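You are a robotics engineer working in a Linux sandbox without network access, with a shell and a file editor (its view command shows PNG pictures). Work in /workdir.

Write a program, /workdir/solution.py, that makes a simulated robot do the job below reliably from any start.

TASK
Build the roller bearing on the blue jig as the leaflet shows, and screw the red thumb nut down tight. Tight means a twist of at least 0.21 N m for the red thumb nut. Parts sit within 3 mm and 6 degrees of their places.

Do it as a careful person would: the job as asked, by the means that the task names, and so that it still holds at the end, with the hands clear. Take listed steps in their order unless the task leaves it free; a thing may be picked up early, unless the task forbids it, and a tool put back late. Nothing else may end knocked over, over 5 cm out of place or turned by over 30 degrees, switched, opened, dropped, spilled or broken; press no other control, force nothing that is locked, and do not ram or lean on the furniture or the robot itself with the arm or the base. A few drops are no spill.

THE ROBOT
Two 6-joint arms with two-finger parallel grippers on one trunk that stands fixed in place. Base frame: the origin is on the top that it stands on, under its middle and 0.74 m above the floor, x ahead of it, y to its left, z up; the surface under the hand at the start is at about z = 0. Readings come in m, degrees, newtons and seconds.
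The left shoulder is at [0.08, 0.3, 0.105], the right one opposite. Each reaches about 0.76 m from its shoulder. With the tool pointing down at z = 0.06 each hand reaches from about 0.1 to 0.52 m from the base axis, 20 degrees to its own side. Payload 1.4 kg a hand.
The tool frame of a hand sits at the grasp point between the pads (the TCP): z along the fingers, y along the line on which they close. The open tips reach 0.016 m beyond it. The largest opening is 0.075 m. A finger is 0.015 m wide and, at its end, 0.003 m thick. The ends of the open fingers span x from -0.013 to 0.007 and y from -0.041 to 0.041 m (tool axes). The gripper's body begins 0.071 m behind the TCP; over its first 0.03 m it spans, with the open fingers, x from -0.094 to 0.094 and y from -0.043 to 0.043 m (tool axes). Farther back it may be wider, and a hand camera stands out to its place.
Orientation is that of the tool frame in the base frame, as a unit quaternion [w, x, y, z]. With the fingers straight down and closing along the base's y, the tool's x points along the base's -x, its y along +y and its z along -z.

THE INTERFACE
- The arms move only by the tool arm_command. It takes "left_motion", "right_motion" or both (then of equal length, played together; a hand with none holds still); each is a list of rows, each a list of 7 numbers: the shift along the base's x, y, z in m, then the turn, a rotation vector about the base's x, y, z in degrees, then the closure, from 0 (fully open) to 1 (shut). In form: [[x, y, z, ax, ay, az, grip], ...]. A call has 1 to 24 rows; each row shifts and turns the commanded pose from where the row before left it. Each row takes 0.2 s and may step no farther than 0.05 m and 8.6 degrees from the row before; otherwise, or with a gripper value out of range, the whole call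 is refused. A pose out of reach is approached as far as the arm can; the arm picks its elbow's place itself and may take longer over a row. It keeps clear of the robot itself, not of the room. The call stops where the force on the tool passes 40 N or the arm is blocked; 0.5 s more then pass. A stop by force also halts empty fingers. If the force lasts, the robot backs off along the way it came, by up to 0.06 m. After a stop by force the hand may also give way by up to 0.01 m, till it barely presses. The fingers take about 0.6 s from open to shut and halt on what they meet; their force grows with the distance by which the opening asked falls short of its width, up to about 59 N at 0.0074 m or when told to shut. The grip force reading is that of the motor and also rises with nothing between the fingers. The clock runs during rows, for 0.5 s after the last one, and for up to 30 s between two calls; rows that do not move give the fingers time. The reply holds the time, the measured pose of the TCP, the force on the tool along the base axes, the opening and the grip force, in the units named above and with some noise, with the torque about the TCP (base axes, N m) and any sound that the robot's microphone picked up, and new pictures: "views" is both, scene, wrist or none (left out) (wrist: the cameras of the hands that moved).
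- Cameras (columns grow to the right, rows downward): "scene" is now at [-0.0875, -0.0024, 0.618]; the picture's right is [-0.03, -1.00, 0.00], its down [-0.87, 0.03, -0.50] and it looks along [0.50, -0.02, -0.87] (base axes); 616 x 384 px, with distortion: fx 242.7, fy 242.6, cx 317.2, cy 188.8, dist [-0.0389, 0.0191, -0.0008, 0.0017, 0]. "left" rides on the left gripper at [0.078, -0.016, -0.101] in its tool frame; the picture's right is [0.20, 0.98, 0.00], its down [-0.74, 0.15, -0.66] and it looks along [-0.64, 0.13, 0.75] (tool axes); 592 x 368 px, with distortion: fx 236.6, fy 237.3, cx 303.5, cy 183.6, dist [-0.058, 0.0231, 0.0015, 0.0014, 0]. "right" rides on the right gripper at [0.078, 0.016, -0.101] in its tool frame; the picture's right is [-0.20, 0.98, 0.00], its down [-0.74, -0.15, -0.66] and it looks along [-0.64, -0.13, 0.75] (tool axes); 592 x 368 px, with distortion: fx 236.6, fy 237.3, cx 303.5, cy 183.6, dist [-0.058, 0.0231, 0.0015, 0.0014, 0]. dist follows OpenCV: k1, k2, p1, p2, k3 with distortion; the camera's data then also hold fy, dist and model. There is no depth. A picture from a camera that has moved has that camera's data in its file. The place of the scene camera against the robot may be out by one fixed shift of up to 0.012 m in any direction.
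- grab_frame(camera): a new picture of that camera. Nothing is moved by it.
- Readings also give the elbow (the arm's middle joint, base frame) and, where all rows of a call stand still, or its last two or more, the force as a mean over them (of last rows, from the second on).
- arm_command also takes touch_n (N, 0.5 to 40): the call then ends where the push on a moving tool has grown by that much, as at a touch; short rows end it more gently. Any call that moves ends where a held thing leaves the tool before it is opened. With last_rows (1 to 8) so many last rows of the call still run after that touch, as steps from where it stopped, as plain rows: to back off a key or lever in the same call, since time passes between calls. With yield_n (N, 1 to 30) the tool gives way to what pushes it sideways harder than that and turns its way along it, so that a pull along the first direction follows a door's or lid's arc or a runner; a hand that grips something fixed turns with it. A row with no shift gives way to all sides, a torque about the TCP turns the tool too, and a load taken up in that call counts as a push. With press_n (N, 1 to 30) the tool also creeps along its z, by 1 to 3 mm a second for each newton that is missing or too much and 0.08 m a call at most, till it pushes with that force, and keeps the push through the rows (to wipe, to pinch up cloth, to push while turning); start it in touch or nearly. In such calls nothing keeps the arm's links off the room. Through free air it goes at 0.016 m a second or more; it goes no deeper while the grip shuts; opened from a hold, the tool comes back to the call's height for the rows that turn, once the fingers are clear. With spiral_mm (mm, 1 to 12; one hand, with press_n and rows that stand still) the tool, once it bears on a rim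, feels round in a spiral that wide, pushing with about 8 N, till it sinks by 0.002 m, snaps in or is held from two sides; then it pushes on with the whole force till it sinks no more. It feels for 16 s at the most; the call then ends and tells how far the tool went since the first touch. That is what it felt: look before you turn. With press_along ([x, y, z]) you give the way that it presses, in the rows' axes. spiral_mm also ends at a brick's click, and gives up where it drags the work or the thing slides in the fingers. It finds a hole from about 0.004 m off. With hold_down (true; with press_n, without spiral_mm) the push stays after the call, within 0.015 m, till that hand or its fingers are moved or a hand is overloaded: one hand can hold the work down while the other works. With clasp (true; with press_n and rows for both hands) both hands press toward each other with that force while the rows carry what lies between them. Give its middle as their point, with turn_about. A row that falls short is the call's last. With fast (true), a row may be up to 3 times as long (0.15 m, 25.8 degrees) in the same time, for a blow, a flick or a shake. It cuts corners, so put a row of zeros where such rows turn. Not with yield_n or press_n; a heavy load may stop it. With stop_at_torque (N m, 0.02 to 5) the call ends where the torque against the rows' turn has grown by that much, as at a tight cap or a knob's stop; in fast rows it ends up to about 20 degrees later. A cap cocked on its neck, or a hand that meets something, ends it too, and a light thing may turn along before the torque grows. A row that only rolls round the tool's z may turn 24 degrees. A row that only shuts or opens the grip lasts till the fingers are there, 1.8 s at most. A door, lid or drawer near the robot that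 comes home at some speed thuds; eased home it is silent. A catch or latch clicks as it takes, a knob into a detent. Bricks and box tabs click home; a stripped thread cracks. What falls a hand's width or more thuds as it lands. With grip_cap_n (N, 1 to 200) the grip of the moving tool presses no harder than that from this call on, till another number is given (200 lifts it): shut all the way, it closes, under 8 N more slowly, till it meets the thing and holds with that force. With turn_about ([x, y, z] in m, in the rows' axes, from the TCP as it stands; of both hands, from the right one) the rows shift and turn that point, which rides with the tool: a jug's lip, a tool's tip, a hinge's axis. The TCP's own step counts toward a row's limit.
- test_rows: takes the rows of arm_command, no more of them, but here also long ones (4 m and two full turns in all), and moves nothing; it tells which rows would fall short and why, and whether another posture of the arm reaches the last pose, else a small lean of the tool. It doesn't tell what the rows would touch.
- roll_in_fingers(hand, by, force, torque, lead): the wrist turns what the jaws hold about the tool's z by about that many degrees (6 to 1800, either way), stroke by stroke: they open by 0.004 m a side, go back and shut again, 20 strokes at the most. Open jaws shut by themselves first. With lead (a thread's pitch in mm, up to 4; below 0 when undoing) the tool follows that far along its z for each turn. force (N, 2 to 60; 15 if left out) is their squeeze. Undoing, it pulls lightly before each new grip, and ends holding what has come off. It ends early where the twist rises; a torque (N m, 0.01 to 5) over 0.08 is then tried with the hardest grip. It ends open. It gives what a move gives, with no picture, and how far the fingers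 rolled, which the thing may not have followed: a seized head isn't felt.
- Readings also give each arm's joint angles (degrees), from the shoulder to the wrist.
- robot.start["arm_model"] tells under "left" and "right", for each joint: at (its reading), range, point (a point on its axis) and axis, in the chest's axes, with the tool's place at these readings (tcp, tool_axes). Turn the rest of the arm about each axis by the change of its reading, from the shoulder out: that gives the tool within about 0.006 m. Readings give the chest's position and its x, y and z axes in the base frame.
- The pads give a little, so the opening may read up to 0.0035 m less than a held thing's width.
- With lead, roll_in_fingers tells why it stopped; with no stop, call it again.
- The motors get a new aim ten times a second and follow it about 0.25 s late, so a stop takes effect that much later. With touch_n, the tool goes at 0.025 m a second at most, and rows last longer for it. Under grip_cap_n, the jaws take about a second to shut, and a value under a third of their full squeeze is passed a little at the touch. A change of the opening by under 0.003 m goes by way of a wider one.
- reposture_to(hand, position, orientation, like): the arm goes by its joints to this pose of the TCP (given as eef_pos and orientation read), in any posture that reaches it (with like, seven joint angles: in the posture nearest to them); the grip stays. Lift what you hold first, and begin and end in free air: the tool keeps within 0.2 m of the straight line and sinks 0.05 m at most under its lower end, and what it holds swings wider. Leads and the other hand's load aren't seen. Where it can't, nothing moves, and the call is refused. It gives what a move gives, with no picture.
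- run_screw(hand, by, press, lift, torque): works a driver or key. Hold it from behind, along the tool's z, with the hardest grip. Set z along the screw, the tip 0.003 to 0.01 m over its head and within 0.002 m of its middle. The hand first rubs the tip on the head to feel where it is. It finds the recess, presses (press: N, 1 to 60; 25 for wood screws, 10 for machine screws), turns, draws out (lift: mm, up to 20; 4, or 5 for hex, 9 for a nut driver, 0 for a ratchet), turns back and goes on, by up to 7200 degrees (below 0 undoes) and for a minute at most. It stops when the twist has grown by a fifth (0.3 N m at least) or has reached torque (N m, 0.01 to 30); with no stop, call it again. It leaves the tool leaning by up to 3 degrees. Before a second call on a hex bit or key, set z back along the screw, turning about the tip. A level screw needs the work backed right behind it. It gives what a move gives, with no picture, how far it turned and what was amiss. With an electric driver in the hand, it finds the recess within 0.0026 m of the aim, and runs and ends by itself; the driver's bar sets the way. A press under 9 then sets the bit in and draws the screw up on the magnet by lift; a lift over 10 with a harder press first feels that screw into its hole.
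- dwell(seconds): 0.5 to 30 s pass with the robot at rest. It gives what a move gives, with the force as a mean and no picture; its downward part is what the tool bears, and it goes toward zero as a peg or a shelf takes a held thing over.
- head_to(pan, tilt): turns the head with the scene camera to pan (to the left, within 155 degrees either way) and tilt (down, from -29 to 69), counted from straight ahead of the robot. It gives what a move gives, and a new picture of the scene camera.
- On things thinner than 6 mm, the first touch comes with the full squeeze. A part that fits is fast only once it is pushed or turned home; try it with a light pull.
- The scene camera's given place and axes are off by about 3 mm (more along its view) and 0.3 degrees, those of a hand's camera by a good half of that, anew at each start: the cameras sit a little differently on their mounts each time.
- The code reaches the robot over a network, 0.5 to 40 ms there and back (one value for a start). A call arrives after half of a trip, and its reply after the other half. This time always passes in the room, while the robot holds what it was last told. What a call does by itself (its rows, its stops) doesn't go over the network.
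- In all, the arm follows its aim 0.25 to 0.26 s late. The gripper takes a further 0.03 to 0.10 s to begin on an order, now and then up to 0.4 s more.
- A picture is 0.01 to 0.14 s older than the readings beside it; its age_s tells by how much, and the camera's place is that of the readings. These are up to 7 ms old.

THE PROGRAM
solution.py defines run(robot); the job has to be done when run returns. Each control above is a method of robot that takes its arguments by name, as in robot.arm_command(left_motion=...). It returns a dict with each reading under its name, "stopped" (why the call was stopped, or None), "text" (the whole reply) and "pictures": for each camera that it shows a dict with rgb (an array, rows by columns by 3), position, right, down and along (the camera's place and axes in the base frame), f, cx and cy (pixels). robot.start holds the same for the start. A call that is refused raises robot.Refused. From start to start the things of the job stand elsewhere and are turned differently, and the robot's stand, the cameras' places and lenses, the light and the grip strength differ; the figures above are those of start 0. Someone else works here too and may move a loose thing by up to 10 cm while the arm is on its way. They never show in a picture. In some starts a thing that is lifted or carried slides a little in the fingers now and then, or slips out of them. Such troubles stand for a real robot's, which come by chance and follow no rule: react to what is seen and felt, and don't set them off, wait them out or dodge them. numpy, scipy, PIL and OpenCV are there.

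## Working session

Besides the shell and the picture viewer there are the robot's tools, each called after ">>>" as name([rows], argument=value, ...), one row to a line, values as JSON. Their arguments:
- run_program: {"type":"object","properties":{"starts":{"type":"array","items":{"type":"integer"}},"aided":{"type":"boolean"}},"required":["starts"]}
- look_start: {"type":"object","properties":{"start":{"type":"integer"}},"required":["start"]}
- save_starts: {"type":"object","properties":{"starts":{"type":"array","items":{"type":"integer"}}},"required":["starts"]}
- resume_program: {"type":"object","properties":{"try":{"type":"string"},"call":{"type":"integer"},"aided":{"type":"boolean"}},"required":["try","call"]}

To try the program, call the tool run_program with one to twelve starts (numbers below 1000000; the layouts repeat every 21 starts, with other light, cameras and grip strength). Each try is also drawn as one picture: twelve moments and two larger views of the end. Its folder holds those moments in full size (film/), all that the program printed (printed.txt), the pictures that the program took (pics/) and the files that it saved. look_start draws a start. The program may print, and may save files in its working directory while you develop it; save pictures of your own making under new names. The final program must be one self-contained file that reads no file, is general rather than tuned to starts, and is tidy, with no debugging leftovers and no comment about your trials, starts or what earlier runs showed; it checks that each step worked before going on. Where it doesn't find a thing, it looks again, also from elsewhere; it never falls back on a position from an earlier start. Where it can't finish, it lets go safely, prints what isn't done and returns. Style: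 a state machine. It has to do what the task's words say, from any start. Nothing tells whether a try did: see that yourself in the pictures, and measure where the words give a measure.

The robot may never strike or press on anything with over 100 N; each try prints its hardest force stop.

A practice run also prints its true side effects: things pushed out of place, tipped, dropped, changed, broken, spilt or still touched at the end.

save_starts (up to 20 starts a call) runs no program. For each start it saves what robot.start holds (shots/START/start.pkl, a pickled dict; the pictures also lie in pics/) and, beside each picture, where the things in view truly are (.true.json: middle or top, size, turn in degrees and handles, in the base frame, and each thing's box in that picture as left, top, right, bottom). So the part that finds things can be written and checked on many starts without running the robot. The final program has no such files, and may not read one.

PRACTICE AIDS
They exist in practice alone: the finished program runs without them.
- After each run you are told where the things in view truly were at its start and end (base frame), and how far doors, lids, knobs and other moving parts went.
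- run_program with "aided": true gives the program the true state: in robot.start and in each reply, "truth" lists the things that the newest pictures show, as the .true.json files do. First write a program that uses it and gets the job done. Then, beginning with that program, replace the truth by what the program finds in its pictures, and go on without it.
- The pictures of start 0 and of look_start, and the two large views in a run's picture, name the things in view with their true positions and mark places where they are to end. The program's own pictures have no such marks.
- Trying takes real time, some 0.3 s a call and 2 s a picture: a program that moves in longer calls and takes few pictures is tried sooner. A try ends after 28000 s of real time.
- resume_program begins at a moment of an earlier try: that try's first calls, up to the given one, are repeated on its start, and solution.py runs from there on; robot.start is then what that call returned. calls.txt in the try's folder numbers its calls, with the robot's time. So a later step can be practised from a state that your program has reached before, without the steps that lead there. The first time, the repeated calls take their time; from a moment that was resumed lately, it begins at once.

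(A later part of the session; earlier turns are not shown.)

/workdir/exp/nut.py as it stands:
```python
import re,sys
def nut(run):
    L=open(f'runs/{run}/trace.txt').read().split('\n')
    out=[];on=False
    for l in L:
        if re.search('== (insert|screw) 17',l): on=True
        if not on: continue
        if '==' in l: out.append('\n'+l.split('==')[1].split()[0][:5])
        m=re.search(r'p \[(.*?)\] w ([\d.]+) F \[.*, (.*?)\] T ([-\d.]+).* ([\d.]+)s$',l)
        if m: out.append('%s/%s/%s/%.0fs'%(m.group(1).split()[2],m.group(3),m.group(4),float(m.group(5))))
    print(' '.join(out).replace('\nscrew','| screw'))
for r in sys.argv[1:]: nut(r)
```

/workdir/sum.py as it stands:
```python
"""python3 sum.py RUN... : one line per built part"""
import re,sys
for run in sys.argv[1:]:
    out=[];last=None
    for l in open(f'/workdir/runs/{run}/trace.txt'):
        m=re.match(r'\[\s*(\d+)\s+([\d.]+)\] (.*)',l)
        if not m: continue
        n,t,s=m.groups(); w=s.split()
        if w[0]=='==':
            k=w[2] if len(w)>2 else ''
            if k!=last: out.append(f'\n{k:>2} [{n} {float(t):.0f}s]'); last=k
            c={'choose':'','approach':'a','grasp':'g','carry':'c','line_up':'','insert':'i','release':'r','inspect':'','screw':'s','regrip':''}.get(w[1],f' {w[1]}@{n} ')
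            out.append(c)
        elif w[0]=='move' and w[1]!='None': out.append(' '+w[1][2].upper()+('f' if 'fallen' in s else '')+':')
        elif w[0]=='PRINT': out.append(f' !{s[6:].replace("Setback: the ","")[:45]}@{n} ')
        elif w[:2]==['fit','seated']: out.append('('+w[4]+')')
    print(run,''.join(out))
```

>>> run_program(starts=[150,151,152,153,154,155,156,157,158,159,160,161])

```text
start 150: the program ran to its end; ended at 944 s after 437 calls; force stops 0; side effects: none; picture: runs/044_start150/film.png
truly, at the start (base frame, m): bearing roller middle [0.143, 0.238, 0.013], turned -41.0 degrees; bearing roller middle [0.423, -0.119, 0.013], turned 56.0 degrees; bearing roller middle [0.401, -0.163, 0.013], turned -143.0 degrees; bearing roller middle [0.141, 0.152, 0.013], turned 156.0 degrees; bearing roller middle [0.214, 0.091, 0.013], turned 160.0 degrees; bearing roller middle [0.364, -0.035, 0.013], turned 67.0 degrees; bearing roller middle [0.311, 0.199, 0.013], turned -110.0 degrees; bearing roller middle [0.086, -0.18, 0.013], turned -119.0 degrees; bearing roller middle [0.297, -0.288, 0.013], turned -60.0 degrees; bearing roller middle [0.144, -0.034, 0.013], turned -49.0 degrees; bearing roller middle [0.489, -0.243, 0.013], turned -142.0 degrees; bearing roller middle [0.123, -0.164, 0.013], turned -138.0 degrees; ribbed inner ring middle [0.449, 0.027, 0.016], turned 43.0 degrees; brass cage middle [0.238, 0.233, 0.013], turned 2.0 degrees; wide outer ring middle [0.309, 0.375, 0.018], turned -40.0 degrees; clamp disc middle [0.383, 0.23, 0.005], turned 159.0 degrees
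truly, at the end (base frame, m): bearing roller middle [0.301, 0.102, 0.03], turned -58.0 degrees; bearing roller middle [0.337, 0.103, 0.03], turned 176.0 degrees; bearing roller middle [0.338, 0.039, 0.03], turned 157.0 degrees; bearing roller middle [0.356, 0.072, 0.03], turned -173.0 degrees; bearing roller middle [0.32, 0.034, 0.03], turned 159.0 degrees; bearing roller middle [0.35, 0.089, 0.03], turned -158.0 degrees; bearing roller middle [0.283, 0.07, 0.03], turned 116.0 degrees; bearing roller middle [0.352, 0.053, 0.03], turned -57.0 degrees; bearing roller middle [0.288, 0.088, 0.03], turned 15.0 degrees; bearing roller middle [0.319, 0.107, 0.03], turned 86.0 degrees; bearing roller middle [0.301, 0.038, 0.03], turned -66.0 degrees; bearing roller middle [0.288, 0.052, 0.03], turned 71.0 degrees; ribbed inner ring middle [0.32, 0.07, 0.028], turned 133.0 degrees; brass cage middle [0.319, 0.071, 0.025], turned -29.0 degrees; wide outer ring middle [0.319, 0.071, 0.03], turned -97.0 degrees; thin angle ring middle [0.32, 0.07, 0.05], turned 115.0 degrees
Setback: the fingers missed the roller
Setback: the roller is too near the robot's body for this grip
Setback: the left arm stopped: left hand out of reach, approached as far as the arm can
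The bearing is built and the thumb nut is tight.
calls 437 built 18

start 151: the program ran to its end; ended at 896 s after 409 calls; force stops 0; side effects: none; picture: runs/044_start151/film.png
truly, at the start (base frame, m): bearing roller middle [0.318, 0.066, 0.013], turned 87.0 degrees; bearing roller middle [0.236, 0.153, 0.013], turned 171.0 degrees; bearing roller middle [0.448, 0.04, 0.013], turned -78.0 degrees; bearing roller middle [0.359, -0.06, 0.013], turned -38.0 degrees; bearing roller middle [0.325, -0.158, 0.013], turned -61.0 degrees; bearing roller middle [0.183, 0.183, 0.013], turned -175.0 degrees; bearing roller middle [0.264, 0.115, 0.013], turned -95.0 degrees; bearing roller middle [0.078, -0.102, 0.013], turned -96.0 degrees; bearing roller middle [0.389, 0.296, 0.013], turned 84.0 degrees; bearing roller middle [0.428, -0.066, 0.013], turned -77.0 degrees; bearing roller middle [0.093, 0.112, 0.013], turned -168.0 degrees; bearing roller middle [0.146, 0.092, 0.013], turned -74.0 degrees; ribbed inner ring middle [0.383, 0.487, 0.016], turned 19.0 degrees; brass cage middle [0.535, 0.123, 0.013], turned -102.0 degrees; wide outer ring middle [0.618, 0.423, 0.018], turned -47.0 degrees; thin angle ring middle [0.319, 0.357, 0.007], turned 149.0 degrees
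truly, at the end (base frame, m): bearing roller middle [0.407, 0.168, 0.03], turned 161.0 degrees; bearing roller middle [0.372, 0.106, 0.03], turned 126.0 degrees; bearing roller middle [0.372, 0.176, 0.03], turned -60.0 degrees; bearing roller middle [0.391, 0.106, 0.03], turned -143.0 degrees; bearing roller middle [0.347, 0.151, 0.03], turned 147.0 degrees; bearing roller middle [0.39, 0.177, 0.03], turned 130.0 degrees; bearing roller middle [0.346, 0.132, 0.03], turned 178.0 degrees; bearing roller middle [0.356, 0.167, 0.03], turned -76.0 degrees; bearing roller middle [0.355, 0.116, 0.03], turned -103.0 degrees; ribbed inner ring middle [0.382, 0.141, 0.028], turned -40.0 degrees; brass cage middle [0.381, 0.142, 0.025], turned -105.0 degrees; wide outer ring middle [0.381, 0.142, 0.03], turned -68.0 degrees; thin angle ring middle [0.382, 0.142, 0.05], turned 104.0 degrees; clamp disc middle [0.381, 0.142, 0.062], turned -90.0 degrees; red thumb nut middle [0.382, 0.141, 0.075], turned -142.0 degrees
Setback: the left arm stopped: stopped in row 11 (left hand): the held thing left the tool; the commanded pose is now the measured one
The bearing is built and the thumb nut is tight.
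calls 409 built 18

start 152: the program ran to its end; ended at 881 s after 386 calls; force stops 0; side effects: none; picture: runs/044_start152/film.png
truly, at the start (base frame, m): bearing roller middle [0.482, 0.173, 0.013], turned -129.0 degrees; bearing roller middle [0.166, 0.054, 0.013], turned -83.0 degrees; bearing roller middle [0.225, 0.061, 0.013], turned 173.0 degrees; bearing roller middle [0.14, -0.125, 0.013], turned -1.0 degrees; bearing roller middle [0.428, -0.135, 0.013], turned -161.0 degrees; bearing roller middle [0.446, -0.024, 0.013], turned -104.0 degrees; bearing roller middle [0.197, 0.012, 0.013], turned -106.0 degrees; bearing roller middle [0.24, 0.011, 0.013], turned 140.0 degrees; bearing roller middle [0.188, -0.057, 0.013], turned 38.0 degrees; bearing roller middle [0.131, 0.019, 0.013], turned -25.0 degrees; bearing roller middle [0.261, 0.255, 0.013], turned 91.0 degrees; bearing roller middle [0.306, -0.241, 0.013], turned -51.0 degrees; ribbed inner ring middle [0.18, 0.252, 0.016], turned 57.0 degrees; brass cage middle [0.365, 0.276, 0.013], turned -52.0 degrees; wide outer ring middle [0.389, 0.431, 0.018], turned 55.0 degrees; thin angle ring middle [0.16, 0.453, 0.007], turned -16.0 degrees
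truly, at the end (base frame, m): bearing roller middle [0.337, 0.152, 0.03], turned -9.0 degrees; bearing roller middle [0.319, 0.156, 0.03], turned 67.0 degrees; bearing roller middle [0.356, 0.121, 0.03], turned -143.0 degrees; bearing roller middle [0.32, 0.083, 0.03], turned 28.0 degrees; bearing roller middle [0.301, 0.088, 0.03], turned 77.0 degrees; bearing roller middle [0.301, 0.151, 0.03], turned 60.0 degrees; bearing roller middle [0.338, 0.089, 0.03], turned 138.0 degrees; bearing roller middle [0.288, 0.102, 0.03], turned -3.0 degrees; bearing roller middle [0.283, 0.12, 0.03], turned -94.0 degrees; bearing roller middle [0.351, 0.139, 0.03], turned 121.0 degrees; bearing roller middle [0.288, 0.138, 0.03], turned 113.0 degrees; ribbed inner ring middle [0.32, 0.12, 0.028], turned -3.0 degrees; brass cage middle [0.319, 0.12, 0.025], turned -29.0 degrees; wide outer ring middle [0.32, 0.12, 0.03], turned -4.0 degrees; thin angle ring middle [0.32, 0.12, 0.05], turned -168.0 degrees; clamp disc middle [0.32, 0.12, 0.062], turned 23.0 degrees
The bearing is built and the thumb nut is tight.
calls 386 built 18

start 153: the program ran to its end; ended at 927 s after 416 calls; force stops 0; side effects: none; picture: runs/044_start153/film.png
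truly, at the start (base frame, m): bearing roller middle [0.158, 0.079, 0.013], turned -167.0 degrees; bearing roller middle [0.213, 0.141, 0.013], turned 3.0 degrees; bearing roller middle [0.487, -0.049, 0.013], turned -13.0 degrees; bearing roller middle [0.2, -0.055, 0.013], turned -137.0 degrees; bearing roller middle [0.49, -0.125, 0.013], turned 93.0 degrees; bearing roller middle [0.063, -0.092, 0.013], turned 71.0 degrees; bearing roller middle [0.17, 0.124, 0.013], turned 14.0 degrees; bearing roller middle [0.208, 0.076, 0.013], turned 58.0 degrees; bearing roller middle [0.464, 0.086, 0.013], turned 27.0 degrees; bearing roller middle [0.449, 0.176, 0.013], turned 7.0 degrees; bearing roller middle [0.415, -0.108, 0.013], turned 80.0 degrees; bearing roller middle [0.515, -0.192, 0.013], turned 99.0 degrees; ribbed inner ring middle [0.241, 0.259, 0.016], turned 27.0 degrees; brass cage middle [0.371, 0.263, 0.013], turned 96.0 degrees; wide outer ring middle [0.464, 0.434, 0.018], turned 11.0 degrees; thin angle ring middle [0.28, 0.398, 0.007], turned 90.0 degrees
truly, at the end (base frame, m): bearing roller middle [0.301, 0.151, 0.03], turned -12.0 degrees; bearing roller middle [0.318, 0.156, 0.03], turned 124.0 degrees; bearing roller middle [0.288, 0.138, 0.03], turned -56.0 degrees; bearing roller middle [0.356, 0.121, 0.03], turned -60.0 degrees; bearing roller middle [0.352, 0.103, 0.03], turned 64.0 degrees; bearing roller middle [0.32, 0.084, 0.03], turned 101.0 degrees; bearing roller middle [0.283, 0.12, 0.03], turned -74.0 degrees; bearing roller middle [0.288, 0.102, 0.03], turned -3.0 degrees; bearing roller middle [0.339, 0.089, 0.03], turned 91.0 degrees; bearing roller middle [0.351, 0.14, 0.03], turned 23.0 degrees; bearing roller middle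 [0.337, 0.152, 0.03], turned -116.0 degrees; bearing roller middle [0.302, 0.089, 0.03], turned -119.0 degrees; ribbed inner ring middle [0.32, 0.12, 0.028], turned 12.0 degrees; brass cage middle [0.319, 0.121, 0.025], turned 91.0 degrees; wide outer ring middle [0.32, 0.12, 0.03], turned -52.0 degrees; thin angle ring middle [0.32, 0.12, 0.05], turned 31.0 degrees
Setback: the left arm stopped: stopped in row 14 (left hand): the held thing left the tool; the commanded pose is now the measured one
The bearing is built and the thumb nut is tight.
calls 416 built 18

start 154: the program ran to its end; ended at 1067 s after 499 calls; force stops 0; side effects: none; picture: runs/044_start154/film.png
truly, at the start (base frame, m): bearing roller middle [0.44, 0.117, 0.013], turned -26.0 degrees; bearing roller middle [0.305, -0.294, 0.013], turned 5.0 degrees; bearing roller middle [0.461, -0.061, 0.013], turned 65.0 degrees; bearing roller middle [0.583, -0.145, 0.013], turned 114.0 degrees; bearing roller middle [0.295, 0.257, 0.013], turned 116.0 degrees; bearing roller middle [0.423, 0.206, 0.013], turned 119.0 degrees; bearing roller middle [0.164, 0.097, 0.013], turned 33.0 degrees; bearing roller middle [0.516, -0.211, 0.013], turned -87.0 degrees; bearing roller middle [0.335, -0.221, 0.013], turned 85.0 degrees; bearing roller middle [0.246, 0.019, 0.013], turned -132.0 degrees; bearing roller middle [0.435, -0.214, 0.013], turned -51.0 degrees; bearing roller middle [0.207, -0.027, 0.013], turned -133.0 degrees; ribbed inner ring middle [0.126, -0.023, 0.016], turned -79.0 degrees; brass cage middle [0.394, 0.308, 0.013], turned -76.0 degrees; wide outer ring middle [0.245, 0.382, 0.018], turned -173.0 degrees; thin angle ring middle [0.058, 0.17,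 0.007], turned 105.0 degrees
truly, at the end (base frame, m): bearing roller middle [0.318, 0.084, 0.03], turned -73.0 degrees; bearing roller middle [0.338, 0.151, 0.03], turned -145.0 degrees; bearing roller middle [0.302, 0.152, 0.03], turned 156.0 degrees; bearing roller middle [0.3, 0.089, 0.03], turned 158.0 degrees; bearing roller middle [0.352, 0.138, 0.03], turned 145.0 degrees; bearing roller middle [0.32, 0.157, 0.03], turned -162.0 degrees; bearing roller middle [0.287, 0.103, 0.03], turned -26.0 degrees; bearing roller middle [0.351, 0.101, 0.03], turned 109.0 degrees; bearing roller middle [0.289, 0.139, 0.03], turned 150.0 degrees; bearing roller middle [0.283, 0.121, 0.03], turned 143.0 degrees; bearing roller middle [0.336, 0.088, 0.03], turned 11.0 degrees; ribbed inner ring middle [0.32, 0.12, 0.028], turned -128.0 degrees; brass cage middle [0.319, 0.121, 0.025], turned -152.0 degrees; wide outer ring middle [0.319, 0.121, 0.03], turned 111.0 degrees; thin angle ring middle [0.32, 0.12, 0.05], turned 150.0 degrees; clamp disc middle [0.32, 0.12, 0.062], turned -144.0 degrees
Setback: the left arm stopped: stopped in row 10 (left hand): the held thing left the tool; the commanded pose is now the measured one
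Setback: the left arm stopped: stopped in row 11 (left hand): the held thing left the tool; the commanded pose is now the measured one
Setback: the fingers missed the roller
Setback: the angle ring has shifted in the fingers
The bearing is built and the thumb nut is tight.
calls 499 built 18

start 155: the program ran to its end; ended at 1238 s after 563 calls; force stops 0; side effects: none; picture: runs/044_start155/film.png
truly, at the start (base frame, m): bearing roller middle [0.573, -0.084, 0.013], turned -121.0 degrees; bearing roller middle [0.359, -0.223, 0.013], turned 51.0 degrees; bearing roller middle [0.528, 0.066, 0.013], turned 119.0 degrees; bearing roller middle [0.084, -0.027, 0.013], turned -139.0 degrees; bearing roller middle [0.213, 0.132, 0.013], turned -180.0 degrees; bearing roller middle [0.465, 0.163, 0.013], turned 42.0 degrees; bearing roller middle [0.315, -0.24, 0.013], turned 45.0 degrees; bearing roller middle [0.34, -0.183, 0.013], turned 155.0 degrees; bearing roller middle [0.375, -0.161, 0.013], turned 174.0 degrees; bearing roller middle [0.168, -0.229, 0.013], turned -65.0 degrees; bearing roller middle [0.214, -0.253, 0.013], turned 102.0 degrees; bearing roller middle [0.472, -0.2, 0.013], turned 52.0 degrees; ribbed inner ring middle [0.626, 0.06, 0.016], turned -59.0 degrees; brass cage middle [0.543, -0.209, 0.013], turned 93.0 degrees; wide outer ring middle [0.802, -0.09, 0.018], turned -46.0 degrees; thin angle ring middle [0.748, 0.12, 0.007], turned 81.0 degrees
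truly, at the end (base frame, m): bearing roller middle [0.469, -0.106, 0.03], turned -69.0 degrees; bearing roller middle [0.451, -0.101, 0.03], turned -3.0 degrees; bearing roller middle [0.451, -0.038, 0.03], turned -67.0 degrees; bearing roller middle [0.469, -0.034, 0.03], turned -156.0 degrees; wide outer ring middle [0.469, -0.07, 0.03], turned -80.0 degrees; thin angle ring middle [0.47, -0.07, 0.05], turned -94.0 degrees; clamp disc middle [0.469, -0.07, 0.062], turned -91.0 degrees; red thumb nut middle [0.47, -0.07, 0.075], turned -110.0 degrees
Setback: the fingers did not get down beside the inner ring
Setback: the roller has shifted in the fingers
The bearing is built and the thumb nut is tight.
calls 563 built 18

start 156: the program ran to its end; ended at 915 s after 406 calls; force stops 0; side effects: none; picture: runs/044_start156/film.png
truly, at the start (base frame, m): bearing roller middle [0.436, 0.072, 0.013], turned 25.0 degrees; bearing roller middle [0.429, -0.04, 0.013], turned 17.0 degrees; bearing roller middle [0.221, 0.192, 0.013], turned 67.0 degrees; bearing roller middle [0.093, 0.085, 0.013], turned -73.0 degrees; bearing roller middle [0.232, 0.137, 0.013], turned 2.0 degrees; bearing roller middle [0.123, -0.019, 0.013], turned -156.0 degrees; bearing roller middle [0.329, -0.122, 0.013], turned 87.0 degrees; bearing roller middle [0.227, 0.345, 0.013], turned -75.0 degrees; bearing roller middle [0.497, -0.001, 0.013], turned 150.0 degrees; bearing roller middle [0.462, -0.108, 0.013], turned -21.0 degrees; bearing roller middle [0.195, -0.023, 0.013], turned -145.0 degrees; bearing roller middle [0.182, 0.103, 0.013], turned -52.0 degrees; ribbed inner ring middle [0.437, 0.187, 0.016], turned 146.0 degrees; brass cage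 middle [0.322, 0.441, 0.013], turned 86.0 degrees; wide outer ring middle [0.046, 0.493, 0.018], turned 62.0 degrees; thin angle ring middle [0.437, 0.349, 0.007], turned 1.0 degrees
truly, at the end (base frame, m): bearing roller middle [0.337, 0.187, 0.03], turned -29.0 degrees; bearing roller middle [0.338, 0.251, 0.03], turned -135.0 degrees; bearing roller middle [0.283, 0.22, 0.03], turned 86.0 degrees; bearing roller middle [0.318, 0.183, 0.03], turned -117.0 degrees; bearing roller middle [0.302, 0.251, 0.03], turned 121.0 degrees; bearing roller middle [0.351, 0.237, 0.03], turned -48.0 degrees; bearing roller middle [0.3, 0.188, 0.03], turned 177.0 degrees; bearing roller middle [0.35, 0.201, 0.03], turned -119.0 degrees; bearing roller middle [0.288, 0.238, 0.03], turned 165.0 degrees; bearing roller middle [0.32, 0.256, 0.03], turned -11.0 degrees; bearing roller middle [0.287, 0.202, 0.03], turned -113.0 degrees; ribbed inner ring middle [0.32, 0.22, 0.028], turned 164.0 degrees; brass cage middle [0.319, 0.22, 0.025], turned -1.0 degrees; wide outer ring middle [0.319, 0.22, 0.03], turned -59.0 degrees; thin angle ring middle [0.32, 0.22, 0.05], turned -26.0 degrees; clamp disc middle [0.32, 0.22, 0.062], turned -171.0 degrees
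Setback: the left arm stopped: stopped in row 11 (left hand): the held thing left the tool; the commanded pose is now the measured one
Setback: the fingers did not get down beside the roller
The bearing is built and the thumb nut is tight.
calls 406 built 18

start 157: the program ran to its end; ended at 927 s after 442 calls; force stops 0; side effects: none; picture: runs/044_start157/film.png
truly, at the start (base frame, m): bearing roller middle [0.122, 0.11, 0.013], turned 59.0 degrees; bearing roller middle [0.096, 0.046, 0.013], turned 0.0 degrees; bearing roller middle [0.429, -0.057, 0.013], turned -167.0 degrees; bearing roller middle [0.397, -0.003, 0.013], turned -103.0 degrees; bearing roller middle [0.261, -0.134, 0.013], turned 37.0 degrees; bearing roller middle [0.438, 0.147, 0.013], turned 67.0 degrees; bearing roller middle [0.117, 0.151, 0.013], turned 151.0 degrees; bearing roller middle [0.079, 0.107, 0.013], turned -78.0 degrees; bearing roller middle [0.53, -0.057, 0.013], turned -117.0 degrees; bearing roller middle [0.101, -0.067, 0.013], turned 50.0 degrees; bearing roller middle [0.134, 0.068, 0.013], turned -172.0 degrees; bearing roller middle [0.43, -0.142, 0.013], turned 39.0 degrees; brass cage middle [0.386, 0.387, 0.013], turned 67.0 degrees; wide outer ring middle [0.466, 0.531, 0.018], turned -90.0 degrees; thin angle ring middle [0.226, 0.552, 0.007], turned -21.0 degrees; clamp disc middle [0.194, 0.23, 0.005], turned -43.0 degrees
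truly, at the end (base frame, m): bearing roller middle [0.319, 0.256, 0.03], turned 138.0 degrees; bearing roller middle [0.301, 0.189, 0.03], turned -91.0 degrees; bearing roller middle [0.338, 0.189, 0.03], turned -12.0 degrees; bearing roller middle [0.337, 0.253, 0.03], turned -97.0 degrees; bearing roller middle [0.288, 0.202, 0.03], turned -2.0 degrees; bearing roller middle [0.283, 0.22, 0.03], turned -52.0 degrees; bearing roller middle [0.288, 0.238, 0.03], turned 4.0 degrees; bearing roller middle [0.301, 0.251, 0.03], turned -135.0 degrees; bearing roller middle [0.32, 0.183, 0.03], turned 177.0 degrees; bearing roller middle [0.351, 0.203, 0.03], turned 144.0 degrees; ribbed inner ring middle [0.32, 0.22, 0.028], turned 141.0 degrees; brass cage middle [0.319, 0.221, 0.025], turned -29.0 degrees; wide outer ring middle [0.321, 0.22, 0.03], turned -180.0 degrees; thin angle ring middle [0.32, 0.22, 0.05], turned -96.0 degrees; clamp disc middle [0.32, 0.22, 0.062], turned 17.0 degrees; red thumb nut middle [0.32, 0.22, 0.075], turned 33.0 degrees
Setback: the fingers did not get down beside the roller
The bearing is built and the thumb nut is tight.
calls 442 built 18

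start 158: the program ran to its end; ended at 974 s after 440 calls; force stops 0; side effects: none; picture: runs/044_start158/film.png
truly, at the start (base frame, m): bearing roller middle [0.303, 0.217, 0.013], turned 108.0 degrees; bearing roller middle [0.182, -0.027, 0.013], turned -77.0 degrees; bearing roller middle [0.199, -0.287, 0.013], turned 96.0 degrees; bearing roller middle [0.103, -0.061, 0.013], turned -55.0 degrees; bearing roller middle [0.458, 0.046, 0.013], turned -108.0 degrees; bearing roller middle [0.435, 0.148, 0.013], turned 106.0 degrees; bearing roller middle [0.149, -0.126, 0.013], turned -44.0 degrees; bearing roller middle [0.348, -0.298, 0.013], turned -99.0 degrees; bearing roller middle [0.523, -0.25, 0.013], turned 46.0 degrees; bearing roller middle [0.428, 0.106, 0.013], turned -22.0 degrees; bearing roller middle [0.122, -0.214, 0.013], turned -145.0 degrees; bearing roller middle [0.127, -0.014, 0.013], turned 167.0 degrees; ribbed inner ring middle [0.402, 0.247, 0.016], turned 150.0 degrees; brass cage middle [0.181, 0.083, 0.013], turned 114.0 degrees; wide outer ring middle [0.344, 0.429, 0.018], turned -108.0 degrees; thin angle ring middle [0.174, 0.262, 0.007], turned -81.0 degrees
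truly, at the end (base frame, m): bearing roller middle [0.288, 0.053, 0.03], turned 1.0 degrees; bearing roller middle [0.319, 0.034, 0.03], turned -56.0 degrees; bearing roller middle [0.337, 0.038, 0.03], turned -18.0 degrees; bearing roller middle [0.351, 0.089, 0.03], turned -165.0 degrees; bearing roller middle [0.319, 0.106, 0.03], turned 32.0 degrees; bearing roller middle [0.289, 0.089, 0.03], turned -24.0 degrees; bearing roller middle [0.337, 0.102, 0.03], turned -74.0 degrees; bearing roller middle [0.302, 0.102, 0.03], turned 68.0 degrees; bearing roller middle [0.301, 0.039, 0.03], turned -115.0 degrees; bearing roller middle [0.283, 0.071, 0.03], turned 91.0 degrees; ribbed inner ring middle [0.32, 0.07, 0.028], turned 104.0 degrees; brass cage middle [0.319, 0.071, 0.025], turned 119.0 degrees; wide outer ring middle [0.32, 0.071, 0.03], turned -170.0 degrees; thin angle ring middle [0.32, 0.07, 0.05], turned -141.0 degrees; clamp disc middle [0.319, 0.07, 0.062], turned -163.0 degrees; red thumb nut middle [0.32, 0.07, 0.075], turned -85.0 degrees
Setback: the fingers did not get down beside the roller
Setback: the fingers did not get down beside the roller
The bearing is built and the thumb nut is tight.
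calls 440 built 18

start 159: the program ran to its end; ended at 1019 s after 487 calls; force stops 0; side effects: none; picture: runs/044_start159/film.png
truly, at the start (base frame, m): bearing roller middle [0.443, 0.136, 0.013], turned 81.0 degrees; bearing roller middle [0.394, 0.108, 0.013], turned 140.0 degrees; bearing roller middle [0.165, 0.114, 0.013], turned -133.0 degrees; bearing roller middle [0.161, 0.034, 0.013], turned 0.0 degrees; bearing roller middle [0.087, -0.007, 0.013], turned -93.0 degrees; bearing roller middle [0.052, -0.172, 0.013], turned 150.0 degrees; bearing roller middle [0.355, -0.123, 0.013], turned 56.0 degrees; bearing roller middle [0.291, -0.237, 0.013], turned -143.0 degrees; bearing roller middle [0.113, 0.056, 0.013], turned 136.0 degrees; bearing roller middle [0.063, 0.046, 0.013], turned -131.0 degrees; bearing roller middle [0.469, -0.218, 0.013], turned 61.0 degrees; bearing roller middle [0.518, -0.136, 0.013], turned 167.0 degrees; ribbed inner ring middle [0.249, 0.269, 0.016], turned 49.0 degrees; brass cage middle [0.067, 0.152, 0.013], turned 29.0 degrees; wide outer ring middle [0.213, 0.39, 0.018], turned 172.0 degrees; thin angle ring middle [0.401, 0.234, 0.007], turned -30.0 degrees
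truly, at the end (base frame, m): bearing roller middle [0.269, 0.084, 0.03], turned 96.0 degrees; bearing roller middle [0.233, 0.121, 0.03], turned 16.0 degrees; bearing roller middle [0.306, 0.12, 0.03], turned -87.0 degrees; bearing roller middle [0.269, 0.156, 0.03], turned 151.0 degrees; bearing roller middle [0.238, 0.139, 0.03], turned -3.0 degrees; bearing roller middle [0.301, 0.102, 0.03], turned 17.0 degrees; bearing roller middle [0.238, 0.102, 0.03], turned -124.0 degrees; bearing roller middle [0.288, 0.089, 0.03], turned 157.0 degrees; bearing roller middle [0.301, 0.139, 0.03], turned -176.0 degrees; bearing roller middle [0.287, 0.152, 0.03], turned -101.0 degrees; bearing roller middle [0.252, 0.151, 0.03], turned 48.0 degrees; bearing roller middle [0.25, 0.089, 0.03], turned 147.0 degrees; ribbed inner ring middle [0.27, 0.12, 0.028], turned 4.0 degrees; brass cage middle [0.269, 0.121, 0.025], turned 30.0 degrees; wide outer ring middle [0.269, 0.12, 0.03], turned 68.0 degrees; thin angle ring middle [0.27, 0.12, 0.05], turned -76.0 degrees
Setback: the cage has shifted in the fingers
Setback: the right arm stopped: right hand out of reach, approached as far as the arm can
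Setback: the right arm stopped: right hand out of reach, approached as far as the arm can
Setback: the roller is too near the robot's body for this grip
The bearing is built and the thumb nut is tight.
calls 487 built 18

start 160: the program ran to its end; ended at 1214 s after 472 calls; force stops 0; side effects: none; picture: runs/044_start160/film.png
truly, at the start (base frame, m): bearing roller middle [0.459, 0.257, 0.013], turned 28.0 degrees; bearing roller middle [0.375, -0.18, 0.013], turned 145.0 degrees; bearing roller middle [0.074, 0.115, 0.013], turned -137.0 degrees; bearing roller middle [0.488, 0.057, 0.013], turned 79.0 degrees; bearing roller middle [0.303, 0.36, 0.013], turned -82.0 degrees; bearing roller middle [0.346, 0.365, 0.013], turned 155.0 degrees; bearing roller middle [0.466, -0.085, 0.013], turned -67.0 degrees; bearing roller middle [0.169, 0.025, 0.013], turned 121.0 degrees; bearing roller middle [0.417, 0.105, 0.013], turned 129.0 degrees; bearing roller middle [0.429, 0.068, 0.013], turned -111.0 degrees; bearing roller middle [0.26, -0.133, 0.013], turned -62.0 degrees; bearing roller middle [0.212, 0.249, 0.013], turned -51.0 degrees; ribbed inner ring middle [0.314, 0.483, 0.016], turned 2.0 degrees; brass cage middle [0.162, 0.16, 0.013], turned -136.0 degrees; wide outer ring middle [0.455, 0.564, 0.018], turned -75.0 degrees; thin angle ring middle [0.129, 0.475, 0.007], turned 22.0 degrees
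truly, at the end (base frame, m): bearing roller middle [0.3, 0.251, 0.03], turned -165.0 degrees; bearing roller middle [0.287, 0.237, 0.03], turned -64.0 degrees; bearing roller middle [0.289, 0.201, 0.03], turned 166.0 degrees; bearing roller middle [0.303, 0.188, 0.03], turned -100.0 degrees; bearing roller middle [0.284, 0.218, 0.03], turned -141.0 degrees; bearing roller middle [0.322, 0.184, 0.03], turned 63.0 degrees; bearing roller middle [0.353, 0.204, 0.03], turned -52.0 degrees; bearing roller middle [0.318, 0.257, 0.03], turned -105.0 degrees; bearing roller middle [0.35, 0.241, 0.03], turned 174.0 degrees; bearing roller middle [0.356, 0.223, 0.03], turned -15.0 degrees; bearing roller middle [0.336, 0.253, 0.03], turned -63.0 degrees; bearing roller middle [0.34, 0.19, 0.03], turned -37.0 degrees; ribbed inner ring middle [0.32, 0.22, 0.028], turned -43.0 degrees; brass cage middle [0.32, 0.221, 0.025], turned -56.0 degrees; wide outer ring middle [0.319, 0.22, 0.03], turned -167.0 degrees; thin angle ring middle [0.32, 0.22, 0.05], turned -38.0 degrees
The bearing is built and the thumb nut is tight.
calls 472 built 18

start 161: the program ran to its end; ended at 804 s after 366 calls; force stops 0; side effects: none; picture: runs/044_start161/film.png
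truly, at the start (base frame, m): bearing roller middle [0.141, 0.106, 0.013], turned 82.0 degrees; bearing roller middle [0.306, -0.045, 0.013], turned 161.0 degrees; bearing roller middle [0.348, 0.001, 0.013], turned -50.0 degrees; bearing roller middle [0.467, 0.034, 0.013], turned -168.0 degrees; bearing roller middle [0.518, 0.214, 0.013], turned -137.0 degrees; bearing roller middle [0.297, 0.218, 0.013], turned 104.0 degrees; bearing roller middle [0.393, 0.013, 0.013], turned 160.0 degrees; bearing roller middle [0.084, -0.109, 0.013], turned -169.0 degrees; bearing roller middle [0.565, 0.276, 0.013], turned 63.0 degrees; bearing roller middle [0.38, -0.081, 0.013], turned 118.0 degrees; bearing roller middle [0.27, -0.149, 0.013], turned -115.0 degrees; bearing roller middle [0.247, 0.243, 0.013], turned 35.0 degrees; ribbed inner ring middle [0.609, 0.2, 0.016], turned 149.0 degrees; brass cage middle [0.356, 0.3, 0.013], turned -17.0 degrees; wide outer ring middle [0.674, 0.395, 0.018], turned -66.0 degrees; thin angle ring middle [0.406, 0.487, 0.007], turned -23.0 degrees
truly, at the end (base frame, m): bearing roller middle [0.355, 0.167, 0.03], turned 157.0 degrees; bearing roller middle [0.355, 0.116, 0.03], turned 102.0 degrees; bearing roller middle [0.408, 0.116, 0.03], turned -48.0 degrees; bearing roller middle [0.372, 0.177, 0.03], turned 57.0 degrees; bearing roller middle [0.347, 0.151, 0.03], turned 44.0 degrees; bearing roller middle [0.39, 0.177, 0.03], turned -50.0 degrees; bearing roller middle [0.407, 0.168, 0.03], turned -45.0 degrees; bearing roller middle [0.346, 0.132, 0.03], turned 149.0 degrees; bearing roller middle [0.391, 0.106, 0.03], turned 6.0 degrees; bearing roller middle [0.372, 0.107, 0.03], turned -41.0 degrees; ribbed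 inner ring middle [0.382, 0.142, 0.028], turned 134.0 degrees; brass cage middle [0.381, 0.142, 0.025], turned -44.0 degrees; wide outer ring middle [0.382, 0.142, 0.03], turned -88.0 degrees; thin angle ring middle [0.382, 0.142, 0.05], turned -83.0 degrees; clamp disc middle [0.381, 0.141, 0.062], turned -154.0 degrees; red thumb nut middle [0.382, 0.141, 0.075], turned 137.0 degrees
The bearing is built and the thumb nut is tight.
calls 366 built 18
```

```bash
cd /workdir && cp -r src bak/src_l && python3 sum.py $(ls runs | grep ^044) | grep -v '\] [LR]:agcir$\|begin@0\|^ 0 .0 0s. survey@0  .:agcir$' | cut -c1-330; python3 exp/nut.py 044_start150 | tail -3 | cut -c1-300; grep "built \[" runs/044_start160/trace.txt | cut -c1-150 | awk 'NR%2==1'
```

```text
044_start150 
 4 [72 154s] L:a L:agcir press@86 
10 [165 351s] R:ag set_down@176  R:ag set_down@190  R:ag set_down@204  L:agcir
13 [251 516s] L:ag !fingers missed the roller@255  recover@255  R:ag !roller is too near the robot's body for this @268  recover@268  L:ag set_down@280  !left arm stopped: left hand out of reach, app@281  recover@281  set_down@281  L:agcir
17 [336 676s] R:ag set_down@341  L:agcissssssssssr
18 [436 938s] finish@436  !The bearing is built and the thumb nut is tig@437 
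044_start151 
 1 [29 76s] L:ag set_down@33  L:agcir
 2 [51 123s] L:agcir press@63 
 3 [66 154s] L:agc !left arm stopped: stopped in row 11 (left han@73  recover@73  L:agcir
10 [161 332s] L:agciir
12 [194 392s] L:ag set_down@197  L:agcir
13 [214 435s] R:ag set_down@228  L:agcir
14 [250 524s] L:ag set_down@254  L:agcir
16 [289 595s] R:ag set_down@294  L:agcir
17 [313 652s] L:agcissssssssssr press@402 
18 [408 892s] finish@408  !The bearing is built and the thumb nut is tig@409 
044_start152 
 4 [72 156s] L:agcir press@86 
13 [219 455s] R:ag set_down@222  L:agcir
15 [251 529s] search@251  survey@251  search@255  search@257  search@258  L:agcir
16 [272 588s] R:ag set_down@278  L:agcir
17 [299 650s] L:agcissssssssssr
18 [385 876s] finish@385  !The bearing is built and the thumb nut is tig@386 
044_start153 
 4 [75 156s] L:agcir press@83 
10 [153 318s] R:ag set_down@173  R:ag set_down@179  R:ag set_down@194  R:ag set_down@208  L:agcir
11 [231 489s] L:agc !left arm stopped: stopped in row 14 (left han@237  recover@237  press@239  L:agcir
16 [300 631s] R:ag set_down@305  L:agcir
17 [327 692s] L:agcissssssssssr
18 [415 922s] finish@415  !The bearing is built and the thumb nut is tig@416 
044_start154 
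 4 [80 163s] L:agc !left arm stopped: stopped in row 10 (left han@88  recover@88  L:agcir press@100 
 8 [143 285s] R:ag set_down@164  R:ag set_down@178  R:a R:ag set_down@185  R:ag set_down@191  R:ag set_down@197  L:agcir press@216 
 9 [219 470s] L:agcir press@234 
12 [264 559s] L:agc !left arm stopped: stopped in row 11 (left han@270  recover@270  press@272  L:agcir
13 [287 604s] L:a L:ag !fingers missed the roller@292  recover@292  search@293  survey@293  R:ag set_down@310  L:agcir
15 [358 745s] L:agc !angle ring has shifted in the fingers@365  recover@365  set_down@365  L:agcir
17 [405 820s] L:agcissssssssssr press@492 
18 [498 1063s] finish@498  !The bearing is built and the thumb nut is tig@499 
044_start155 
 0 [0 0s] survey@0  L:ag !fingers did not get down beside the inner rin@36  recover@36  L:ag set_down@41  R:agcir
 1 [73 177s] R:ag set_down@82  R:agcir
 2 [109 240s] R:agc !roller has shifted in the fingers@118  recover@118  set_down@118  R:agcir press@129 
 3 [132 295s] R:agcir press@144 
 5 [157 352s] R:agciir
 6 [173 385s] R:agcir press@195 
 9 [225 486s] R:agciir
10 [248 528s] R:agcir press@264 
11 [267 566s] L:ag set_down@275  L:ag set_down@281  R:agcir
12 [302 654s] R:agciir
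13 [325 696s] R:agciir press@340 
14 [343 735s] draw_near@343  draw_near@347  R:ag set_down@358  R:agcir
15 [395 842s] draw_near@395  L:ag set_down@414  R:agciir
17 [452 974s] R:agciisssssssssssssssr
18 [561 1230s] finish@561  !The bearing is built and the thumb nut is tig@563 
044_start156 
 0 [0 0s] survey@0  L:agc !left arm stopped: stopped in row 11 (left han@20  recover@20  press@22  search@25  survey@25  L:agcir
12 [190 410s] R:ag !fingers did not get down beside the roller@201  recover@201  R:ag set_down@206  R:ag set_down@214  L:agcir
16 [282 615s] R:ag set_down@290  L:agcir
17 [305 671s] L:agcissssssssssr press@399 
18 [405 912s] finish@405  !The bearing is built and the thumb nut is tig@406 
044_start157 
 3 [61 134s] L:a L:agcir
 4 [74 160s] L:agcir press@88 
 9 [145 298s] L:ag !fingers did not get down beside the roller@147  recover@147  L:agcir
11 [193 388s] R:ag set_down@213  R:ag set_down@227  R:ag set_down@233  L:agcir
17 [346 685s] L:agcissssssssssr press@435 
18 [441 924s] finish@441  !The bearing is built and the thumb nut is tig@442 
044_start158 
 4 [78 164s] L:agcir press@95 
 7 [127 258s] L:ag !fingers did not get down beside the roller@129  recover@129  L:agciir
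 9 [163 330s] L:ag !fingers did not get down beside the roller@165  recover@165  L:agcir
10 [179 371s] R:ag set_down@199  R:ag set_down@212  R:ag set_down@219  R:ag set_down@225  L:agcir
17 [338 700s] R:ag set_down@345  L:agcissssssssssr press@433 
18 [439 970s] finish@439  !The bearing is built and the thumb nut is tig@440 
044_start159 
 1 [31 76s] L:agc !cage has shifted in the fingers@36  recover@36  set_down@36  L:agcir
 8 [172 323s] R:ag set_down@189  R:agcir
10 [218 432s] R:ag set_down@222  R:ag set_down@228  R:ag set_down@249  R:ag !right arm stopped: right hand out of reach, a@255  recover@255  L:agcir
13 [300 593s] R:a !right arm stopped: right hand out of reach, a@304  recover@304  R:ag !roller is too near the robot's body for this @315  recover@315  R:ag set_down@323  R:agcir
17 [383 750s] R:ag set_down@391  L:agcissssssssssr
18 [486 1014s] finish@486  !The bearing is built and the thumb nut is tig@487 
044_start160 
 2 [56 119s] L:agciiir press@87 
12 [216 419s] R:ag set_down@228  R:ag set_down@242  R:a L:agcir
15 [299 600s] search@299  survey@299  search@303  search@306  search@307  search@308  search@309  search@310  search@311  search@312  search@316  search@317  search@318  search@319  search@320  L:a search@322  search@323  search@324  search@325  search@326  search@327  search@328  search@329  search@330  search@331  L:agcir
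17 [369 946s] R:ag set_down@376  L:agcissssssssssr
18 [471 1210s] finish@471  !The bearing is built and the thumb nut is tig@472 
044_start161 
 0 [0 0s] survey@0  L:ag set_down@26  L:agcir
14 [220 458s] L:ag set_down@224  L:agcir
17 [270 553s] L:agcissssssssssr press@359 
18 [365 800s] finish@365  !The bearing is built and the thumb nut is tig@366 
inspe 
choos 
finis 153./1.4/0.0/3s
[ 31   78.4]    built [('inn', array([-0.59,  0.43]), 0.0)] jig [320.67 219.41   0.  ] 0.1
[ 90  178.5]    built [('inn', array([-0.12, -0.41]), 0.0), ('cag', array([0.33, 1.23]), 1.9)] jig [320.56 219.86   0.  ] 0.2
[121  233.6]    built [('inn', array([-0.12, -0.41]), 0.0), ('cag', array([0.07, 0.84]), 2.8)] jig [320.88 219.9    0.  ] 0.1
[155  291.9]    built [('inn', array([-0.12, -0.41]), 0.0), ('cag', array([-0.02,  0.99]), 3.1)] jig [321.17 219.87   0.  ] 0.1
[177  339.0]    built [('inn', array([-0.12, -0.41]), 0.0), ('cag', array([0.04, 1.03]), 3.2)] jig [321.2  219.99   0.  ] 0.1
[205  394.3]    built [('inn', array([-0.12, -0.41]), 0.0), ('cag', array([-0.1 ,  1.02]), 3.5)] jig [321.12 220.08   0.  ] 0.2
[231  469.6]    built [('inn', array([-0.12, -0.41]), 0.0), ('cag', array([-0.01,  0.69]), 3.4)] jig [319.93 220.52   0.  ] 0.0
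[246  499.6]    built [('inn', array([-0.12, -0.41]), 0.0), ('cag', array([-0.01,  0.69]), 3.4)] jig [319.97 220.63   0.  ] 0.0
[286  573.2]    built [('inn', array([-0.12, -0.41]), 0.0), ('cag', array([-0.14,  0.77]), 3.5)] jig [320.06 220.64   0.  ] 0.0
[303  609.1]    built [('inn', array([-0.12, -0.41]), 0.0), ('cag', array([0.45, 0.48]), 3.7)] jig [319.52 220.49   0.  ] 0.1
[307  621.0]    built [('inn', array([-0.12, -0.41]), 0.0), ('cag', array([0.45, 0.48]), 3.7)] jig [319.52 220.49   0.  ] 0.1
[309  637.4]    built [('inn', array([-0.12, -0.41]), 0.0), ('cag', array([0.45, 0.48]), 3.7)] jig [319.55 220.39   0.  ] 0.1
[311  659.3]    built [('inn', array([-0.12, -0.41]), 0.0), ('cag', array([0.45, 0.48]), 3.7)] jig [319.35 220.47   0.  ] 0.1
[316  689.4]    built [('inn', array([-0.12, -0.41]), 0.0), ('cag', array([0.45, 0.48]), 3.7)] jig [319.21 220.51   0.  ] 0.1
[318  712.2]    built [('inn', array([-0.12, -0.41]), 0.0), ('cag', array([0.45, 0.48]), 3.7)] jig [319.2 220.5   0. ] 0.1
[320  729.9]    built [('inn', array([-0.12, -0.41]), 0.0), ('cag', array([0.45, 0.48]), 3.7)] jig [319.2 220.5   0. ] 0.1
[322  756.8]    built [('inn', array([-0.12, -0.41]), 0.0), ('cag', array([0.45, 0.48]), 3.7)] jig [319.19 220.49   0.  ] 0.1
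[324  774.9]    built [('inn', array([-0.12, -0.41]), 0.0), ('cag', array([0.45, 0.48]), 3.7)] jig [319.16 220.5    0.  ] 0.1
[326  800.2]    built [('inn', array([-0.12, -0.41]), 0.0), ('cag', array([0.45, 0.48]), 3.7)] jig [319.16 220.5    0.  ] 0.1
[328  825.6]    built [('inn', array([-0.12, -0.41]), 0.0), ('cag', array([0.45, 0.48]), 3.7)] jig [319.21 220.49   0.  ] 0.1
[330  850.7]    built [('inn', array([-0.12, -0.41]), 0.0), ('cag', array([0.45, 0.48]), 3.7)] jig [319.21 220.49   0.  ] 0.1
[332  876.4]    built [('inn', array([-0.12, -0.41]), 0.0), ('cag', array([0.45, 0.48]), 3.7)] jig [319.15 220.5    0.  ] 0.1
[369  946.5]    built [('inn', array([-0.12, -0.41]), 0.0), ('cag', array([0.45, 0.48]), 3.7)] jig [319.13 220.5    0.  ] 0.1
[471 1209.5]    built [('inn', array([-0.12, -0.41]), 0.0), ('cag', array([0.45, 0.48]), 3.7)] jig [319.28 220.45   0.  ] 0.1
```

View /workdir/runs/044_start160/film.png

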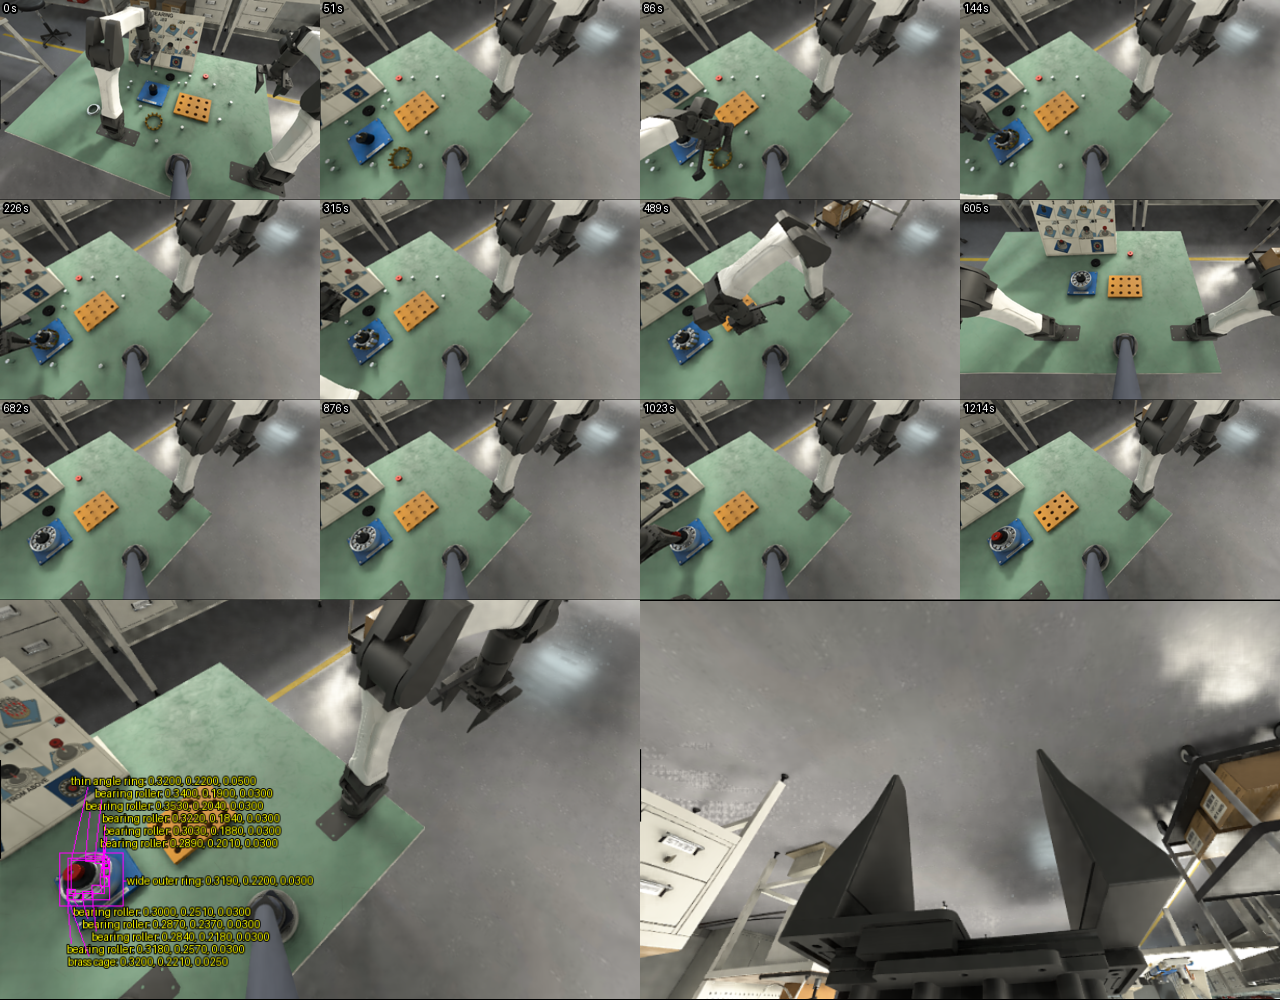

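```bash
cd /workdir && awk -F'[][]' '$2+0>=299 && $2+0<=334' runs/044_start160/trace.txt | grep "KNOWN\|move (\|arm_command\|== choose.*\[(" | cut -c1-150 | sed 's/ w .*//' | head -70; grep -m3 "== choose.*\[(" runs/044_start160/trace.txt | cut -c1-500
```

```text
[299  600.5]     arm_command left 7 p [313.1 265.8 109.2]
[300  603.9]     arm_command left 13 p [  8.4 573.5 150.3]
[303  609.1] == choose 15 [('cla', 460, 168), ('thu', 524, -31)]
[305  617.2]     arm_command right 24 p [410.3 -76.2 134.4]
[306  618.0]     arm_command right 1 p [411.2 -76.3 135.9]
[307  621.0]     arm_command right 11 p [ 395.8 -390.8  122.1]
[308  624.7]     arm_command right 14 p [ 365.1 -243.5   93.3]
[308  624.7]    KNOWN [] true []
[309  637.4]     arm_command right 16 p [ 355.8 -229.1   92.3]
[309  637.4]    KNOWN [] true []
[310  648.2]     arm_command right 7 p [ 460.3 -152.9  125.6]
[310  648.2]    KNOWN [] true []
[311  659.3]     arm_command right 13 p [ 169.2 -135.2   96.3]
[311  659.3]    KNOWN [] true []
[312  669.4]     arm_command right 9 p [ 209.1 -351.4   94.6]
[312  669.4]    KNOWN [] true []
[313  682.4]     arm_command right 17 p [   8.4 -573.6  150.2]
[315  688.5]     arm_command left 24 p [385.2  83.8  92.4]
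[316  689.4]     arm_command left 1 p [386.6  84.8  92.5]
[316  689.4]    KNOWN [] true []
[317  701.3]     arm_command left 8 p [428.7 279.5 126.6]
[317  701.3]    KNOWN [] true []
[318  712.2]     arm_command left 13 p [339.2 113.5  93.5]
[318  712.2]    KNOWN [] true []
[319  726.2]     arm_command left 19 p [330.8 313.   94.2]
[320  729.9]     arm_command left 14 p [228.8 230.3  96.5]
[320  729.9]    KNOWN [] true []
[321  742.2]     arm_command left 14 p [307.  129.   92.3]
[321  742.2]    KNOWN [('overturned angle ring', True, array([306., 196.,  71.]), 149, 0.58)] true []
[321  742.2]    move ('left', 'overturned angle ring', array([306.35, 192.31,  76.72]), 'pitch 75', 'cost 2.16', 'q', array([ 10.42,   4.89,  25.71,  
[322  756.8]     arm_command left 10 p [310.6 201.8 134.5]
[323  762.5]     arm_command left 24 p [220.6 243.8  96. ]
[323  762.5]    KNOWN [] true []
[324  774.9]     arm_command left 11 p [169.6  13.6  96.1]
[324  774.9]    KNOWN [] true []
[325  787.9]     arm_command left 16 p [141.1  90.   97.8]
[325  787.9]    KNOWN [] true []
[326  800.2]     arm_command left 9 p [ 173.2 -131.2  127. ]
[326  800.2]    KNOWN [] true []
[327  813.1]     arm_command left 18 p [337.7 361.3  94. ]
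[327  813.1]    KNOWN [] true []
[328  825.6]     arm_command left 13 p [448.  190.2 133.8]
[328  825.6]    KNOWN [] true []
[329  838.3]     arm_command left 11 p [384.  491.8 125.8]
[329  838.3]    KNOWN [] true []
[330  850.7]     arm_command left 14 p [401.2 383.   91.9]
[330  850.7]    KNOWN [] true []
[331  863.4]     arm_command left 10 p [210.6 240.6  97.7]
[331  863.4]    KNOWN [] true []
[332  876.4]     arm_command left 9 p [172.3 454.   92.7]
[332  876.4]    KNOWN [('angle ring', True, array([130., 476.,   8.]), 2, 0.71)] true []
[332  876.4]    move ('left', 'angle ring', array([129.72, 475.69,   0.56]), 'pitch 0', 'cost 0.04', 'q', array([62.45, -9.19, 33.56, 65.67, -0.68, 19
[333  888.7]     arm_command left 9 p [134.8 469.5  79. ]
[333  888.7]    KNOWN [('angle ring', True, array([128., 477.,   8.]), 2, 0.86)] true []
[ 15   40.4] == choose 0 [('cla', 460, 166), ('out', 455, 563), ('thu', 525, -33), ('cag', 162, 159), ('inn', 313, 482), ('rol', 260, -136), ('rol', 487, 55), ('rol', 428, 66), ('rol', 303, 359), ('rol', 465, -87), ('rol', 373, -182), ('rol', 168, 23), ('rol', 345, 364), ('rol', 211, 248), ('rol', 416, 103), ('rol', 74, 114), ('rol', 459, 254), ('rol', 507, 600), ('rol', 708, -88), ('rol', 709, -318), ('rol', 705, -234), ('rol', 704, -131)]
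[303  609.1] == choose 15 [('cla', 460, 168), ('thu', 524, -31)]
```

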